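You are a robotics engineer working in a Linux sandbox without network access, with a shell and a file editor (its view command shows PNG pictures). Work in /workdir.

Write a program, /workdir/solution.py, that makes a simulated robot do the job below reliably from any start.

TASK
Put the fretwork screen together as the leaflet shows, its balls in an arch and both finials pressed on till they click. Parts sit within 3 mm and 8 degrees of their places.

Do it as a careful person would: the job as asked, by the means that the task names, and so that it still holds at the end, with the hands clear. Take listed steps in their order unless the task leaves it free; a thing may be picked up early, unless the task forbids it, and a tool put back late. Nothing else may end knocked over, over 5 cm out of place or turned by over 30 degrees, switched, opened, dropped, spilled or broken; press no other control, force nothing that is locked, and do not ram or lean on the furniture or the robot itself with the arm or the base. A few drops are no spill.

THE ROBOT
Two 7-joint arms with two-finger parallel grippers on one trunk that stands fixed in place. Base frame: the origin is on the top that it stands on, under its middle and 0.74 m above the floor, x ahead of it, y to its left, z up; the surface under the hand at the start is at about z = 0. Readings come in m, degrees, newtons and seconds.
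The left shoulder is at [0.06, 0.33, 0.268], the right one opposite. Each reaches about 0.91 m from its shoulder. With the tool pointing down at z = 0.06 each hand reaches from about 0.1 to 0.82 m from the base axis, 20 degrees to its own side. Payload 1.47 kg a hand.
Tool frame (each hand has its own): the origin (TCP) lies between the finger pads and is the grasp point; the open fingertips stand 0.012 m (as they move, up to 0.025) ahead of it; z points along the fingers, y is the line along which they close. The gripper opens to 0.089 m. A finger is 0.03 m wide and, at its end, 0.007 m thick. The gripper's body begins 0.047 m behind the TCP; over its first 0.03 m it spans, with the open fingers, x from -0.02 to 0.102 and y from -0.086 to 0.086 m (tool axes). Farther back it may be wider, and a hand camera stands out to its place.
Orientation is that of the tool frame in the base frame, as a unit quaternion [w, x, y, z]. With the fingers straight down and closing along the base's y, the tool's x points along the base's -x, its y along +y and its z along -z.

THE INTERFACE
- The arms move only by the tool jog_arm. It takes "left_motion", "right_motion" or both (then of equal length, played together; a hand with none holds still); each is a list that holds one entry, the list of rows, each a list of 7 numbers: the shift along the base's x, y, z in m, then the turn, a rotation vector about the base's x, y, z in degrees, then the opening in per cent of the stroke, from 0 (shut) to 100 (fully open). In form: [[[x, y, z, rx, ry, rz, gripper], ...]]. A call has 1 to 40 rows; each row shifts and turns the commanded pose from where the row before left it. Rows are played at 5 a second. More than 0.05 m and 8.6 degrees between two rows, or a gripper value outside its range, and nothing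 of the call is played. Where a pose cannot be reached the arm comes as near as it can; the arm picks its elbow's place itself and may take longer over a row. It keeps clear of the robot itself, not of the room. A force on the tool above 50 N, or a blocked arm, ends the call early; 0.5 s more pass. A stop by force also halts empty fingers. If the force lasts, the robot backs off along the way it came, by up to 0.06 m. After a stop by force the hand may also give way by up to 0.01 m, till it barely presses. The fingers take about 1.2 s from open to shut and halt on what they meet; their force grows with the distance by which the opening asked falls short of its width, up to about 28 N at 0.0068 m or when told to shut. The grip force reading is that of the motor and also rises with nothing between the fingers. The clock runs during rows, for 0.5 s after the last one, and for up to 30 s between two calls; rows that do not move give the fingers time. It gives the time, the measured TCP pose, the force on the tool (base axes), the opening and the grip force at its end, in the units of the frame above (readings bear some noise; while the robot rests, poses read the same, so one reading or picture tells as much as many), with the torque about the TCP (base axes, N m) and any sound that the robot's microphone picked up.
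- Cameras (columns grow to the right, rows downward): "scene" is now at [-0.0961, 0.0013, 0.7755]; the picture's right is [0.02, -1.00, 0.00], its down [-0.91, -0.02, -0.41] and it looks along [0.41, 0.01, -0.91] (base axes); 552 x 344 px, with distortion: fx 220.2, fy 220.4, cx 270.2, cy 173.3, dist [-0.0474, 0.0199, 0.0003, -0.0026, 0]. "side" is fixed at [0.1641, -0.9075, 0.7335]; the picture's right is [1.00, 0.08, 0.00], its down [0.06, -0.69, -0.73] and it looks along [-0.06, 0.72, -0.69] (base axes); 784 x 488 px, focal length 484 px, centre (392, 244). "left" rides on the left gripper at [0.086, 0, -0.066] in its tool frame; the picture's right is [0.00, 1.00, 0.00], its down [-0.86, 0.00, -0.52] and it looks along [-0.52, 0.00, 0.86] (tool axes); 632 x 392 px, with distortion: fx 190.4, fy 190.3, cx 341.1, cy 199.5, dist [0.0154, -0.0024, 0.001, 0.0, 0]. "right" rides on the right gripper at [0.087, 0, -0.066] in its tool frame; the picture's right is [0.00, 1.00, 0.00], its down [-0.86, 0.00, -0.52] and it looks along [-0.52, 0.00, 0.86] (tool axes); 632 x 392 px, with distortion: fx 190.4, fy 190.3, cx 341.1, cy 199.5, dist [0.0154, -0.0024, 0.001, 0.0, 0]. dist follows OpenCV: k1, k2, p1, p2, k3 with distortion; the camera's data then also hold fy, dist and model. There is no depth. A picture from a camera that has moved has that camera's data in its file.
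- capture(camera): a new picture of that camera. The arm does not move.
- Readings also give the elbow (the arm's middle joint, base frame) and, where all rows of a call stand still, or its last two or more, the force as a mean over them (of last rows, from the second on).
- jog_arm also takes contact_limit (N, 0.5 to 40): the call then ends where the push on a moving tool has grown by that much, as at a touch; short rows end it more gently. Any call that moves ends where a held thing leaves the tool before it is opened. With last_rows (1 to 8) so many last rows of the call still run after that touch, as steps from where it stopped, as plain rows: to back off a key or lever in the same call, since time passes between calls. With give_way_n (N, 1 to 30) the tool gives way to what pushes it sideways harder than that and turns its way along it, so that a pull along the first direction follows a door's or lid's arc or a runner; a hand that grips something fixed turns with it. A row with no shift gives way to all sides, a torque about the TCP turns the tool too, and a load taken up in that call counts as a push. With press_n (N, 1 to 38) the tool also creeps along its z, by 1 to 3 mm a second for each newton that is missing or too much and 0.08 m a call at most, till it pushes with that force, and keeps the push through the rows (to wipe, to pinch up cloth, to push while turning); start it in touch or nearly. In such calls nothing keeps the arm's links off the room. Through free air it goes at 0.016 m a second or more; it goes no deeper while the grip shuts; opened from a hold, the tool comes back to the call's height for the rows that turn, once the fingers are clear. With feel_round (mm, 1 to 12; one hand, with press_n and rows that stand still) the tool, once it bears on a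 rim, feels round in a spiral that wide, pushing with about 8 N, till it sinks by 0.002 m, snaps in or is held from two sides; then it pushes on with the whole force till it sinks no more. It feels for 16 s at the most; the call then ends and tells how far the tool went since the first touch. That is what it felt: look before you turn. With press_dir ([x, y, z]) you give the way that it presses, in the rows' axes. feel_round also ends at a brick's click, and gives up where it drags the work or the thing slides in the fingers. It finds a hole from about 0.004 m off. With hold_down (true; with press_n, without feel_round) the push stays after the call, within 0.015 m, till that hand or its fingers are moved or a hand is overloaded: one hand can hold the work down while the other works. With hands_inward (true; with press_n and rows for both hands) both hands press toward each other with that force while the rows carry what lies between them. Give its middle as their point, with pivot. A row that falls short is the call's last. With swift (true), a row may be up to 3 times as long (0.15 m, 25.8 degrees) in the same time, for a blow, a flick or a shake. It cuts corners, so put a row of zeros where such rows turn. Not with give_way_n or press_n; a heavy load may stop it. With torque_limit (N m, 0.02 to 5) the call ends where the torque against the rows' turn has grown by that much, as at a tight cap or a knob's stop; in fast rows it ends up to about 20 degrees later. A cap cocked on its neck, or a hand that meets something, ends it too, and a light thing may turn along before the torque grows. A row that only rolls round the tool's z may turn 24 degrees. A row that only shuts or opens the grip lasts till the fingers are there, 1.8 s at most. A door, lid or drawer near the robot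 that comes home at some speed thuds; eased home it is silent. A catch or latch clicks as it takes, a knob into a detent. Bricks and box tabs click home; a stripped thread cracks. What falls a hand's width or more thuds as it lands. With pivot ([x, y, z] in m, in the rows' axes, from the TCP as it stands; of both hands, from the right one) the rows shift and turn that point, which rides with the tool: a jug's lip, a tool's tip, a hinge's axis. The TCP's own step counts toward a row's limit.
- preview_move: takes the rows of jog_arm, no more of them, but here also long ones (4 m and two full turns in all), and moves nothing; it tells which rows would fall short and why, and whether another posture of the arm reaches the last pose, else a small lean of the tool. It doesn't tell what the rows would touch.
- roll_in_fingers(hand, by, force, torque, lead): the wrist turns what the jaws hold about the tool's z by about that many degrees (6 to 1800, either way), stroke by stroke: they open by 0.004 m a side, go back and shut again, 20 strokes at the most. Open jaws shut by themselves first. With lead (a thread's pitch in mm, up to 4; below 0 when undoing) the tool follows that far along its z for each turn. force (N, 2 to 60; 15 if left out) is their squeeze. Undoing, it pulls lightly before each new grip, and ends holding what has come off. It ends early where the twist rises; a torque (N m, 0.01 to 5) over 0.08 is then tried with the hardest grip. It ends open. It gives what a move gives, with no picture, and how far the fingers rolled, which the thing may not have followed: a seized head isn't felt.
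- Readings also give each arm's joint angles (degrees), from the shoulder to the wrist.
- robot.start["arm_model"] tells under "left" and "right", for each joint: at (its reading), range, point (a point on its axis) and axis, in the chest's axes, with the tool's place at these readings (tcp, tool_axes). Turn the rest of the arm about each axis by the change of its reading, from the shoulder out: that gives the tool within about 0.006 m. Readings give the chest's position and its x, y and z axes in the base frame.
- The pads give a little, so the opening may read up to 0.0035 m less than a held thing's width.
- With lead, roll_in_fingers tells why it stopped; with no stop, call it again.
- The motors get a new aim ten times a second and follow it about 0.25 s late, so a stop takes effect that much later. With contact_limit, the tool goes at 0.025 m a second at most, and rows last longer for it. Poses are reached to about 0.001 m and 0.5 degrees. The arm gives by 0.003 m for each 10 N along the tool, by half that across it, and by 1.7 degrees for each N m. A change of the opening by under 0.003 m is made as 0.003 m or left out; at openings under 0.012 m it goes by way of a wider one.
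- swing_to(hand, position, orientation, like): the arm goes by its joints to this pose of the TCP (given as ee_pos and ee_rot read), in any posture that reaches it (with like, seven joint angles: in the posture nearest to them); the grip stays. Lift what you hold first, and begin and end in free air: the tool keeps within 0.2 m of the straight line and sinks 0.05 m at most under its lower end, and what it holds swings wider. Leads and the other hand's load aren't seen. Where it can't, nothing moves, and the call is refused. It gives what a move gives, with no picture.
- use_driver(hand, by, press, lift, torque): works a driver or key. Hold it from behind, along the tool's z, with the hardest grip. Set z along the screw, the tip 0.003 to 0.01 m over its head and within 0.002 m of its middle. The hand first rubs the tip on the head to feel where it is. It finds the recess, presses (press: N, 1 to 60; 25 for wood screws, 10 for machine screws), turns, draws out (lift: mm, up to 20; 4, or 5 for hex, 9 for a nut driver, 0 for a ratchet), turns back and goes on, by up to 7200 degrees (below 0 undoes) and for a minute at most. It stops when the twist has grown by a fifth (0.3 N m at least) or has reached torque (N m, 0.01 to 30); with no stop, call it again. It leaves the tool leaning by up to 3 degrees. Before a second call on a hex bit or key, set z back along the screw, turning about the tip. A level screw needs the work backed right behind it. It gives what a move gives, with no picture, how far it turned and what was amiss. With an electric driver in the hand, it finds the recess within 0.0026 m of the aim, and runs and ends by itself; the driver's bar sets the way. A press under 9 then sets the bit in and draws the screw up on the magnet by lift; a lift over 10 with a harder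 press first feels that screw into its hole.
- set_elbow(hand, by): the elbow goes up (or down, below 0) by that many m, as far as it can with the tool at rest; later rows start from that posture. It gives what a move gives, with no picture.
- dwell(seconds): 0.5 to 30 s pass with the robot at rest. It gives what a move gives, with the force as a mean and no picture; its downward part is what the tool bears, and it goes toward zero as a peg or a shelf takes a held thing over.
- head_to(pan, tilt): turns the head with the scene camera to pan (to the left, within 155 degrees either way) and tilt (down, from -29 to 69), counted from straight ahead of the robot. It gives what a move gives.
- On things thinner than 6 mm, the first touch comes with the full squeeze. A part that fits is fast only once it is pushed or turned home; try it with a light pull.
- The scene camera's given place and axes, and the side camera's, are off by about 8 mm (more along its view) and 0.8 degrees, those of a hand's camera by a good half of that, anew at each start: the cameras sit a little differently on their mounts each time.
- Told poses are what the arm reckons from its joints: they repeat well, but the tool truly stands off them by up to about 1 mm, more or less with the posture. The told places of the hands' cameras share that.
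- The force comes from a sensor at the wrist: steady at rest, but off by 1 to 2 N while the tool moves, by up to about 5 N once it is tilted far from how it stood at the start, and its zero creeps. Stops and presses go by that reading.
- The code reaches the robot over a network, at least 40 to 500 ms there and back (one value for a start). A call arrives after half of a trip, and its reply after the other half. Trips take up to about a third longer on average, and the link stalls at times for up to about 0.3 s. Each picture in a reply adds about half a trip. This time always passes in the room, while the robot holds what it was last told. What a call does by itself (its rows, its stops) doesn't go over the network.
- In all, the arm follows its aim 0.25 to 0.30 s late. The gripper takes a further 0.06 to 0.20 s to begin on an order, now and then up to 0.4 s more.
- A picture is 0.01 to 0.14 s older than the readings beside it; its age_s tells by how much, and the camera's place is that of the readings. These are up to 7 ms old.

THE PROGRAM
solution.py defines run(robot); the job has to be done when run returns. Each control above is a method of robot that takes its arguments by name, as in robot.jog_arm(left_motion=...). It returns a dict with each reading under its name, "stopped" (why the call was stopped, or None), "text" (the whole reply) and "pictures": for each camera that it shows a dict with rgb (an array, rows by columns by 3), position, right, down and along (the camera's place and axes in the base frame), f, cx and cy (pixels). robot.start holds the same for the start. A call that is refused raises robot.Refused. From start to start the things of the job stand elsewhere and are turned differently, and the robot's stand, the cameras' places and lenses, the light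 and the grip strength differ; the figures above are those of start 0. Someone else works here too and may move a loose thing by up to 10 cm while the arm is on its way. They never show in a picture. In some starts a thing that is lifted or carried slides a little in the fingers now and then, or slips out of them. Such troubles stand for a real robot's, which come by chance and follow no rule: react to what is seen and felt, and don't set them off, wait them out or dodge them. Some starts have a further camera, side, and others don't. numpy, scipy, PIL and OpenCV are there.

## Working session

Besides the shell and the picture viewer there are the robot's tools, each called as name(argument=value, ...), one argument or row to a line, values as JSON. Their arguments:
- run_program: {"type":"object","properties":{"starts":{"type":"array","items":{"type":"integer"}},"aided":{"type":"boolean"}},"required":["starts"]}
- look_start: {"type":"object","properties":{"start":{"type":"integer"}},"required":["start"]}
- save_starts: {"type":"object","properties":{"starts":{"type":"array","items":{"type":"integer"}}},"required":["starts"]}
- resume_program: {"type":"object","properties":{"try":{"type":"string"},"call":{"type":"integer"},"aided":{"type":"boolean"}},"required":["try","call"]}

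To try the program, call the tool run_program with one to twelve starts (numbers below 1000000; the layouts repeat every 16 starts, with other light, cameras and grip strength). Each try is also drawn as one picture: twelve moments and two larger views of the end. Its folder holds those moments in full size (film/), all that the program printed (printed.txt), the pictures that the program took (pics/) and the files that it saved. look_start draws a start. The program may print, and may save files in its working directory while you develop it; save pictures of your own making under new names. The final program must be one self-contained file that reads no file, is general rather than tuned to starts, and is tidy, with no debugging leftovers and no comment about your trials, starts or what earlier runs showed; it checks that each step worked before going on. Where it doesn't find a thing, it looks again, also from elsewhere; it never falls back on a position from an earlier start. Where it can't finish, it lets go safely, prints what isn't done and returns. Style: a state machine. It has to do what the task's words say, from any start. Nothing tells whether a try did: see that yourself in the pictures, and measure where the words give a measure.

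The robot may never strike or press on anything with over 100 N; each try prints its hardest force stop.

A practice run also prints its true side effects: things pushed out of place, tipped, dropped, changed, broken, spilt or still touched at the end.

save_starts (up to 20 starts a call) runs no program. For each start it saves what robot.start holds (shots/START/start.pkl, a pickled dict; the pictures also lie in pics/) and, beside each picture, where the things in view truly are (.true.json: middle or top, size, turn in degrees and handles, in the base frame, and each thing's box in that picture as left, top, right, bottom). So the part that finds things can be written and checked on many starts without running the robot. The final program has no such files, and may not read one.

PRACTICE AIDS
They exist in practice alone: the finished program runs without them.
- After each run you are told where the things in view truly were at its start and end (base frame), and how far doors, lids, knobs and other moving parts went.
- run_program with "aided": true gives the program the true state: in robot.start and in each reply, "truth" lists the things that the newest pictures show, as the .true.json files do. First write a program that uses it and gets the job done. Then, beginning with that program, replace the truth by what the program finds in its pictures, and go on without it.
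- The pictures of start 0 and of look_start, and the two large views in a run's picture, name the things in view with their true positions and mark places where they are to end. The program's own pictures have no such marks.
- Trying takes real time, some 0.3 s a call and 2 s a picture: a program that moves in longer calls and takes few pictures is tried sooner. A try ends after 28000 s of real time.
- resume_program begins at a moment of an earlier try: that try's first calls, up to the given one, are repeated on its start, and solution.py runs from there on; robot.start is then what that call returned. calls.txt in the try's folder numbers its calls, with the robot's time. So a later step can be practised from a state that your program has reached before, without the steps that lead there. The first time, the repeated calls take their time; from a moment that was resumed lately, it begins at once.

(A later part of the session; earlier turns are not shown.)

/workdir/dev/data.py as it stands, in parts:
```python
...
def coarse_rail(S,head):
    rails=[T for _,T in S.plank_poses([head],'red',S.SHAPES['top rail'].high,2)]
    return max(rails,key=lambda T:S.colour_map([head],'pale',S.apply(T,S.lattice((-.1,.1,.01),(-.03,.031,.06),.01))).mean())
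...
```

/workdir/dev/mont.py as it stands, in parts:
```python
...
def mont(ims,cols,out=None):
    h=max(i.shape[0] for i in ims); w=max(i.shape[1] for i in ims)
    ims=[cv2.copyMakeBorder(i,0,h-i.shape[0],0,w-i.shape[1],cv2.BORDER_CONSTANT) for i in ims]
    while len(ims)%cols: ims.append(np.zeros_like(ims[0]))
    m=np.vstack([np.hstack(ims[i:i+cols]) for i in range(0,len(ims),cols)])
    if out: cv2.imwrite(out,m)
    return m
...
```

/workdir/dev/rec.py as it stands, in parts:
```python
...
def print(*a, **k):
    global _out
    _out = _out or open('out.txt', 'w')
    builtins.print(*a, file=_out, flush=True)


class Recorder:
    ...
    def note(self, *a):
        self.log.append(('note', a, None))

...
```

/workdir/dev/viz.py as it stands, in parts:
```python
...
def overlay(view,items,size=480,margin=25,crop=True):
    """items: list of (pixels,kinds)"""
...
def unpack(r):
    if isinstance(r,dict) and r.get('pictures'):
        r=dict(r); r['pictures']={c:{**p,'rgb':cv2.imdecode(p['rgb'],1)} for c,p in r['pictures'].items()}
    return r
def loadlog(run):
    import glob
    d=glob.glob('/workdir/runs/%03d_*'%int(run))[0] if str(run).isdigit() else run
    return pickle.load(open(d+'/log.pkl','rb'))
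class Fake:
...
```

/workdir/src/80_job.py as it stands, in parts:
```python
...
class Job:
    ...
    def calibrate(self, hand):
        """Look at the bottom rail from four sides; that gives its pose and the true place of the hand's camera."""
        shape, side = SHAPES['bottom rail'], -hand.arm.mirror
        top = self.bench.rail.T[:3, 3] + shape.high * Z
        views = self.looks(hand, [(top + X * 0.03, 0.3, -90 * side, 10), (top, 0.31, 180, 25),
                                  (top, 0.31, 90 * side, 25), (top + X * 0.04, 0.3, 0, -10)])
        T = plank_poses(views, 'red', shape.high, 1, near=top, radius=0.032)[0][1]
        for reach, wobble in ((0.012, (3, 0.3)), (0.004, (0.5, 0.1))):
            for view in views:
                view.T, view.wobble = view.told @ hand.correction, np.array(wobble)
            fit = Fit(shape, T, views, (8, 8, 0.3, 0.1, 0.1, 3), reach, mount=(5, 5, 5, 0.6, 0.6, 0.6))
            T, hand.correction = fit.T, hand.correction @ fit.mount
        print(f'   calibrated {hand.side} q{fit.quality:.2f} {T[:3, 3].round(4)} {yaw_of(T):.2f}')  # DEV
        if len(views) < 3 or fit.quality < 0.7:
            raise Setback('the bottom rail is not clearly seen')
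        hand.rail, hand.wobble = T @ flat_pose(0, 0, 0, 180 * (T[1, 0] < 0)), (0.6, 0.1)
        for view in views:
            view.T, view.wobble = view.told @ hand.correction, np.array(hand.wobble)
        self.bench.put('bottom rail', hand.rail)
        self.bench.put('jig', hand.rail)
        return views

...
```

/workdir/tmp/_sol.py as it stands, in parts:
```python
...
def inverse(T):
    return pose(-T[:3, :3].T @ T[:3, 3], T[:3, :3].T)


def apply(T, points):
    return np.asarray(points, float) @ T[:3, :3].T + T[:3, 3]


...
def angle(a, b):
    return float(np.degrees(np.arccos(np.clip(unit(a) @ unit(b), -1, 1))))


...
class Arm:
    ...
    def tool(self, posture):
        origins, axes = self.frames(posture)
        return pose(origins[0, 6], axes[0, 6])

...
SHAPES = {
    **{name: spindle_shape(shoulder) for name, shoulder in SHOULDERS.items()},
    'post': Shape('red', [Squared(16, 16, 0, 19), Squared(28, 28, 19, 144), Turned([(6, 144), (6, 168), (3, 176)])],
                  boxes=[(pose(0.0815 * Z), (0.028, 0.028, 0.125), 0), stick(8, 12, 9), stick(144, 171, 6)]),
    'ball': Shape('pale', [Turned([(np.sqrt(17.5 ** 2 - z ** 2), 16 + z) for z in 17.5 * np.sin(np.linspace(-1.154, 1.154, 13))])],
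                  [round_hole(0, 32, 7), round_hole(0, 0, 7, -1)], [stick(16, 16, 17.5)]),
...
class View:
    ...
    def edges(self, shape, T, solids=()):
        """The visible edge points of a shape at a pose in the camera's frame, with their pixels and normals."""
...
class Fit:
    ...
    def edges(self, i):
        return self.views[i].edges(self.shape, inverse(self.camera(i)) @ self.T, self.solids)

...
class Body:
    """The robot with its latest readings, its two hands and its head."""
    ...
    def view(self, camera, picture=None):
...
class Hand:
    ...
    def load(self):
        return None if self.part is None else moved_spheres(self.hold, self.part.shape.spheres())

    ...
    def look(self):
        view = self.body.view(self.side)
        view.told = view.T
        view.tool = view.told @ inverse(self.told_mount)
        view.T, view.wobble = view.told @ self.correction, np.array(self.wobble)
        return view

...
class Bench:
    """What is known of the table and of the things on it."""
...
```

run_program(
  starts=[2,9],
  aided=true,
)

```text
start 2: the program ran to its end; ended at 215 s after 124 calls; force stops 0; side effects: fw spindle4 is still touched; picture: runs/011_start2/film.png
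truly, at the start (base frame, m): low spindle middle [0.176, 0.177, 0.086], turned -89.0 degrees; maple ball middle [0.163, -0.69, 0.016], turned -172.0 degrees; middle spindle middle [0.175, 0.297, 0.086], turned -89.0 degrees; maple ball middle [0.278, -0.544, 0.028], turned -159.0 degrees; high spindle middle [0.176, 0.117, 0.086], turned -89.0 degrees; maple ball middle [0.323, -0.636, 0.016], turned -2.0 degrees; middle spindle middle [0.175, 0.237, 0.086], turned -89.0 degrees; maple ball middle [0.329, -0.431, 0.016], turned -46.0 degrees; low spindle middle [0.25, 0.208, 0.086], turned -89.0 degrees; maple ball middle [0.119, -0.481, 0.016], turned -176.0 degrees; end post middle [0.25, 0.283, 0.095], turned -89.0 degrees; end post middle [0.251, 0.133, 0.095], turned -89.0 degrees; top rail middle [0.296, -0.132, 0.009], turned -89.0 degrees; acorn finial middle [0.231, -0.415, 0.024], turned 37.0 degrees; acorn finial middle [0.116, -0.574, 0.012], turned 104.0 degrees; leaflet middle [0.477, -0.375, 0.133], turned -90.0 degrees
truly, at the end (base frame, m): low spindle middle [0.19, -0.25, 0.086], turned 47.0 degrees; maple ball middle [0.163, -0.69, 0.016], turned -172.0 degrees; middle spindle middle [0.175, 0.297, 0.086], turned -89.0 degrees; maple ball middle [0.278, -0.544, 0.028], turned -159.0 degrees; high spindle middle [0.19, -0.15, 0.086], turned -180.0 degrees; maple ball middle [0.323, -0.636, 0.016], turned -2.0 degrees; middle spindle middle [0.175, 0.237, 0.086], turned -89.0 degrees; maple ball middle [0.329, -0.431, 0.016], turned -46.0 degrees; low spindle middle [0.191, -0.051, 0.116], turned 124.0 degrees; maple ball middle [0.119, -0.481, 0.016], turned -176.0 degrees; end post middle [0.25, 0.283, 0.095], turned -89.0 degrees; end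 post middle [0.251, 0.133, 0.095], turned -89.0 degrees; top rail middle [0.296, -0.132, 0.009], turned -89.0 degrees; acorn finial middle [0.231, -0.415, 0.024], turned 37.0 degrees; acorn finial middle [0.116, -0.574, 0.012], turned 104.0 degrees; bottom rail middle [0.19, -0.15, 0.013], turned -90.0 degrees

start 9: the program ran to its end; ended at 292 s after 161 calls; force stops 0; side effects: fw spindle1 is still touched; picture: runs/011_start9/film.png
truly, at the start (base frame, m): low spindle middle [0.316, 0.265, 0.086], turned -105.0 degrees; maple ball middle [0.197, -0.577, 0.028], turned -174.0 degrees; middle spindle middle [0.348, 0.381, 0.086], turned -105.0 degrees; maple ball middle [0.262, -0.434, 0.028], turned -113.0 degrees; high spindle middle [0.301, 0.207, 0.086], turned -105.0 degrees; maple ball middle [0.336, -0.563, 0.016], turned -117.0 degrees; middle spindle middle [0.332, 0.323, 0.086], turned -105.0 degrees; maple ball middle [0.337, -0.475, 0.016], turned 34.0 degrees; low spindle middle [0.397, 0.274, 0.086], turned -105.0 degrees; maple ball middle [0.119, -0.574, 0.016], turned 170.0 degrees; end post middle [0.416, 0.347, 0.095], turned -105.0 degrees; end post middle [0.377, 0.202, 0.095], turned -105.0 degrees; top rail middle [0.307, -0.078, 0.009], turned -88.0 degrees; acorn finial middle [0.318, -0.316, 0.012], turned -36.0 degrees; acorn finial middle [0.22, -0.642, 0.012], turned 45.0 degrees; leaflet middle [0.514, -0.339, 0.133], turned -90.0 degrees
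truly, at the end (base frame, m): low spindle middle [0.191, -0.2, 0.086], turned 134.0 degrees; maple ball middle [0.197, -0.577, 0.028], turned -174.0 degrees; middle spindle middle [0.19, -0.056, 0.118], turned -48.0 degrees; maple ball middle [0.262, -0.434, 0.028], turned -113.0 degrees; high spindle middle [0.191, -0.1, 0.086], turned 91.0 degrees; maple ball middle [0.336, -0.563, 0.016], turned -117.0 degrees; middle spindle middle [0.191, -0.15, 0.086], turned 102.0 degrees; maple ball middle [0.337, -0.475, 0.016], turned 34.0 degrees; low spindle middle [0.191, 0.0, 0.086], turned -59.0 degrees; maple ball middle [0.119, -0.574, 0.016], turned 170.0 degrees; end post middle [0.416, 0.347, 0.095], turned -105.0 degrees; end post middle [0.377, 0.202, 0.095], turned -105.0 degrees; top rail middle [0.307, -0.078, 0.009], turned -88.0 degrees; acorn finial middle [0.318, -0.316, 0.012], turned -36.0 degrees; acorn finial middle [0.22, -0.642, 0.012], turned 45.0 degrees; bottom rail middle [0.191, -0.1, 0.013], turned -90.0 degrees
```

```bash
cd /workdir && sed -n '/== choose/,$p' runs/011_start2/out.txt | cut -c1-220; tail -22 runs/011_start9/out.txt | cut -c1-220
```

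```text
== choose None clock 90.5 cpu 36 call 64
== fetch ('high spindle', np.float64(0.0)) clock 90.5 cpu 37 call 64
   take high spindle left style (0, 0) cost 48 opening 0.034 yaw 30 q [ 11. -62.  40. 156.  35.  82.  56.]
   sight high spindle q0.69 n139 moved [ 0.2  0.  -0.1] turned [-0.1 -0.1 -0.8]
   sight high spindle q0.67 n278 moved [-0.3 -0.2 -0.2] turned [ 0.1 -0.2  0.3]
   hold high spindle q0.52 n124 gap 0.0120 moved [-2.1 -0.  -0.2] turned [ 0.1 -0.5 -0. ]
== place ('high spindle', np.float64(0.0)) clock 135.1 cpu 39 call 75
   set high spindle cost 0 drop -0.000 tool z [ 0. -0. -1.] x [ 0.5  -0.87  0.  ] q [ 32.  11.  45. 115. -10.  57.  22.]
   hold high spindle q0.42 n126 gap 0.0120 moved [-0.6 -0.4  0.2] turned [ 0.  1. -0.]
   rail q0.90 n179 moved [ 0.2 -0.1 -0.1] turned [ 0.05 -0.    0.08]
   stopped: stopped in row 14 (left hand): the force on the tool changed by as much as was asked; the commanded pose now lies on the row's line, as far along as the tool got [ 0.1918 -0.1525  0.1424] [0.  0.  0.2]
   lowered: short -0.0001 lateral [-0.3  0. ] force [0.  0.  0.2]
== check ('high spindle', np.float64(0.0)) clock 149.8 cpu 40 call 84
   check q0.61 n136 off [ 0.2  1.  -1.1]
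== choose ('high spindle', np.float64(0.0)) clock 149.8 cpu 40 call 85
== fetch ('low spindle', np.float64(-0.1)) clock 149.8 cpu 41 call 85
   take low spindle left style (15, 0) cost 133 opening 0.034 yaw -90 q [ 23. -50.  34. 155.  15.  82. -50.]
   sight low spindle q0.79 n142 moved [ 0.4  0.8 -0.1] turned [ 0.  -0.3  0. ]
   sight low spindle q0.79 n284 moved [-0.   0.2 -0.3] turned [-0.  -0.1 -0.4]
   hold low spindle q0.62 n136 gap 0.0120 moved [-0.7  0.1  0.3] turned [-0.3 -0.3  0.1]
== place ('low spindle', np.float64(-0.1)) clock 165.2 cpu 43 call 95
   set low spindle cost 0 drop -0.000 tool z [-0.18 -0.18 -0.97] x [ 0.68  0.69 -0.25] q [ 33.  28.  48. 100. -10.  52. 126.]
   hold low spindle q0.56 n131 gap 0.0120 moved [-0.9 -0.2  0.6] turned [-0.   0.6 -0. ]
   rail q0.85 n92 moved [ 0.3  0.2 -0.3] turned [-0.01 -0.   -0.07]
   lowered: short -0.0011 lateral [-0.7 -0.8] force [-0.2  0.1  3.1]
== check ('low spindle', np.float64(-0.1)) clock 182.7 cpu 43 call 104
   check q0.66 n142 off [-0.3 -0.1 -1.2]
== choose ('low spindle', np.float64(-0.1)) clock 182.7 cpu 44 call 105
== fetch ('low spindle', np.float64(0.1)) clock 182.7 cpu 45 call 105
   take low spindle left style (0, 0) cost 49 opening 0.034 yaw 30 q [ 12. -53.  17. 160.  15.  73.  47.]
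   sight low spindle q0.77 n144 moved [-0.  -0.1 -0.1] turned [-0.2 -0.1 -1.2]
   sight low spindle q0.76 n283 moved [-0.  -0.1 -0.3] turned [ 0.  -0.1 -2.1]
   hold low spindle q0.62 n135 gap 0.0120 moved [-0.4 -0.3  1.1] turned [-0.2 -1.5  0. ]
== place ('low spindle', np.float64(0.1)) clock 200.1 cpu 46 call 116
   set low spindle cost 0 drop -0.000 tool z [-0.01 -0.02 -1.  ] x [-0.5  -0.87  0.02] q [ 49. -11.  21. 136.   6.  54. -54.]
   hold low spindle q0.49 n132 gap 0.0120 moved [-1.4  0.3 -1.7] turned [-0.1  1.6  0. ]
   rail q0.85 n106 moved [ 0.5  0.4 -0.1] turned [-0.02  0.    0.13]
   stopped: stopped in row 6 (left hand): the force on the tool changed by as much as was asked; the commanded pose now lies on the row's line, as far along as the tool got [ 0.1904 -0.0517  0.1601] [ 0.   0.1 -0.1]
   lowered: short 0.0186 lateral [ 0.3 -0.2] force [ 0.   0.1 -0.1]
Setback: the low spindle stopped 0.019 m short of its place
== recover ('low spindle', np.float64(0.1)) clock 215.3 cpu 47 call 124
end 215.3
== place ('middle spindle', np.float64(-0.05)) clock 239.8 cpu 48 call 133
   set middle spindle cost 0 drop -0.000 tool z [ 0.  0. -1.] x [-0.87  0.5  -0.  ] q [  32.   11.   46.  115.   -9.   58. -128.]
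   hold middle spindle q0.56 n119 gap 0.0121 moved [-0.8  0.1 -0. ] turned [ 0.3  0.6 -0. ]
   rail q0.91 n122 moved [0.5 0.2 0.3] turned [-0.01 -0.   -0.08]
   lowered: short -0.0004 lateral [ 0.9 -0.6] force [0.1 0.8 4. ]
== check ('middle spindle', np.float64(-0.05)) clock 260.2 cpu 49 call 142
   check q0.66 n136 off [ 1.5  0.3 -0.6]
== choose ('middle spindle', np.float64(-0.05)) clock 260.2 cpu 49 call 143
== fetch ('middle spindle', np.float64(0.05)) clock 260.2 cpu 50 call 143
   take middle spindle left style (0, 0) cost 49 opening 0.034 yaw -150 q [  -5.  -34.   -4.  152.   -3.   63. -158.]
   sight middle spindle q0.83 n138 moved [ 0.6  0.2 -0.1] turned [-0.1 -0.1  1.1]
   sight middle spindle q0.84 n276 moved [ 0.4  0.2 -0.1] turned [-0.1  0.1  1.5]
   hold middle spindle q0.76 n124 gap 0.0121 moved [-1.2  0.1 -0.5] turned [ 0.3  0.5 -0. ]
== place ('middle spindle', np.float64(0.05)) clock 276.9 cpu 50 call 153
   set middle spindle cost 0 drop 0.000 tool z [-0.    0.01 -1.  ] x [ 0.   -1.   -0.01] q [ -9. -36.  72. 133.  38.  66. -49.]
   hold middle spindle q0.48 n123 gap 0.0121 moved [-1.2  0.  -0.1] turned [ 0.6 -1.5  0. ]
   rail q0.57 n45 moved [ 0.5  0.  -0. ] turned [-0.    0.    0.04]
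   stopped: stopped in row 6 (left hand): the force on the tool changed by as much as was asked; the commanded pose now lies on the row's line, as far along as the tool got [ 0.1921 -0.0532  0.161 ] [0.5 0.2 0.2]
   lowered: short 0.0184 lateral [ 0.6 -0.6] force [0.5 0.2 0.2]
Setback: the middle spindle stopped 0.018 m short of its place
== recover ('middle spindle', np.float64(0.05)) clock 292.2 cpu 51 call 161
end 292.2
```

```bash
cd /workdir && python3 - <<'E'
p='src/80_job.py'; s=open(p).read()
s=s.replace("""        if len(views) < 3 or""","""        self.body.robot.note('correction', hand.side, hand.correction)  # DEV
        if len(views) < 3 or""")
open(p,'w').write(s)
E
cat >> dev/data.py <<'E'
def events(S,run):
    """yields dicts for each note('fit',...) with the last view"""
    log=loadlog(run); bench=S.Bench(); b=S.Body(Fake(log),bench); view=None; n=0; truth=[]; early={'left':[],'right':[]}
    for c in ('scene','left','right'): b.view(c,b.robot.start['pictures'][c])
    has=any(x[0]=='note' and x[1][0]=='correction' for x in log)
    for name,kw,r in log[1:]:
        if name=='note':
            if kw[0]=='correction': b.hands[kw[1]=='right'].correction=kw[2]
            if kw[0]=='fit':
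                if callable(view): view=view()
                yield dict(tag=kw[1],kind=kw[2],T=kw[3],extra=kw[4:],view=view,call=n,truth=truth,body=b,hand=h)
            continue
        n+=1
        if isinstance(r,str): continue
        if name=='capture':
            c=kw['camera']; truth=r.get('truth',[])
            if c=='scene': head=b.view(c,unpack(r)['pictures'][c]); continue
            h=b.hands[c=='right']; pic=unpack(r)['pictures'][c]; b.robot.capture=lambda camera,pic=pic:{'pictures':{camera:pic}}; view=h.look()
            if not has:
                early[c].append(view)
                if len(early[c])==4: calibrate(S,h,early[c],coarse_rail(S,head))
        else: b.readings.update(r)
def show_event(S,e,size=330,margin=20,T=None):
    v=e['view']; _,px,n,k=v.edges(S.SHAPES[e['kind']],S.inverse(v.T)@(e['T'] if T is None else T))
    im=overlay(v,[(px,k)],size,margin); cv2.putText(im,'%d %s'%(e['call'],e['tag']),(2,12),0,.45,(255,255,255)); return im
def true_of(S,e):
    m=S.apply(e['T'],S.SHAPES[e['kind']].middle)
    ts=[t for t in e['truth'] if e['kind'] in t['name']]
    return min(ts,key=lambda t:np.linalg.norm(m-t['centre'])) if ts else None
E
cat > tmp/a.py <<'E'
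import sys; sys.path.insert(0,'dev')
from data import *
S=build.load(); out=[]
for run in ('011_start2','011_start9'):
  for e in events(S,'/workdir/runs/'+run):
    t=true_of(S,e)
    if e['tag'] in('hold','sight','rail') and t:
        d=S.apply(e['T'],S.SHAPES[e['kind']].middle)-t['centre']
        print(e['call'],e['tag'],'err in tool',(1000*d@e['view'].tool[:3,:3]).round(1),'tilt %.1f true %s'%(S.angle(e['T'][:3,2],S.Z),t['tilt']),end=' | ' if e['tag']!='rail' else '\n')
    if e['tag']=='hold' and e['call']>(100 if run[-1]=='2' else 140): out.append(show_event(S,e,520,12))
mont(out,6,'tmp/m.png')
E
python3 tmp/a.py
```

```text
68 sight err in tool [1.  0.8 0.6] tilt 0.1 true 0 | 70 sight err in tool [0.7 0.8 0.8] tilt 0.1 true 0 | 75 hold err in tool [-0.4  0.6  0.5] tilt 0.4 true 0 | 78 hold err in tool [ 0.4 -1.9  1. ] tilt 1.1 true 1 | 78 rail err in tool [ 1.  -0.9 -2.1] tilt 0.0 true 0
89 sight err in tool [-0.2 -1.3  1.3] tilt 0.1 true 0 | 91 sight err in tool [-0.4 -1.3  1.6] tilt 0.1 true 0 | 95 hold err in tool [-0.7 -1.3  1.7] tilt 0.2 true 0 | 98 hold err in tool [-0.1  1.   2.7] tilt 0.5 true 0 | 98 rail err in tool [ 0.4  1.  -2.1] tilt 0.1 true 0
109 sight err in tool [0.4 0.6 0.7] tilt 0.5 true 0 | 111 sight err in tool [0.3 0.6 1. ] tilt 0.4 true 0 | 116 hold err in tool [ 1.9 -0.1  2.4] tilt 1.9 true 0 | 119 hold err in tool [-0.1 -1.1 -0.3] tilt 1.9 true 2 | 119 rail err in tool [-0.9 -1.3 -2.1] tilt 0.1 true 0
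67 sight err in tool [-0.6  0.6  0.8] tilt 0.3 true 0 | 69 sight err in tool [-0.9  0.8  1.1] tilt 0.1 true 0 | 73 hold err in tool [-0.1  1.   0. ] tilt 0.6 true 0 | 76 hold err in tool [-1.  -0.1 -0.1] tilt 0.6 true 0 | 76 rail err in tool [-0.5 -1.3 -2.2] tilt 0.0 true 0
87 sight err in tool [-0.1 -1.4  1.2] tilt 0.1 true 0 | 89 sight err in tool [-0.3 -1.2  1.4] tilt 0.2 true 0 | 94 hold err in tool [ 0.  -0.7  0.5] tilt 0.3 true 0 | 97 hold err in tool [-2.   0.   0.9] tilt 0.6 true 0 | 97 rail err in tool [-0.8  0.2 -2.5] tilt 0.1 true 0
108 sight err in tool [-0.7 -0.8  0.9] tilt 0.3 true 0 | 110 sight err in tool [-1.  -0.8  1.1] tilt 0.3 true 0 | 114 hold err in tool [-1.1 -0.7  0.2] tilt 0.7 true 0 | 117 hold err in tool [ 0.3 -0.7  0.7] tilt 0.4 true 0 | 117 rail err in tool [ 0.2 -1.7 -2.3] tilt 0.0 true 0
127 sight err in tool [ 0.7 -0.5  1.2] tilt 0.1 true 0 | 129 sight err in tool [ 0.5 -0.6  1.3] tilt 0.1 true 0 | 133 hold err in tool [ 1.  -0.3  0.9] tilt 0.2 true 0 | 136 hold err in tool [-1.6  0.7  0.6] tilt 0.8 true 0 | 136 rail err in tool [-0.6 -0.4 -2.5] tilt 0.0 true 0
147 sight err in tool [-0.9 -1.2  1.2] tilt 0.2 true 0 | 149 sight err in tool [-1.3 -1.2  1.3] tilt 0.1 true 0 | 153 hold err in tool [-1.5 -1.2  0.9] tilt 0.6 true 0 | 156 hold err in tool [-2.4 -1.2  0.1] tilt 1.3 true 0 | 156 rail err in tool [ 0.9 -0.4 -2.2] tilt 0.0 true 0
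```

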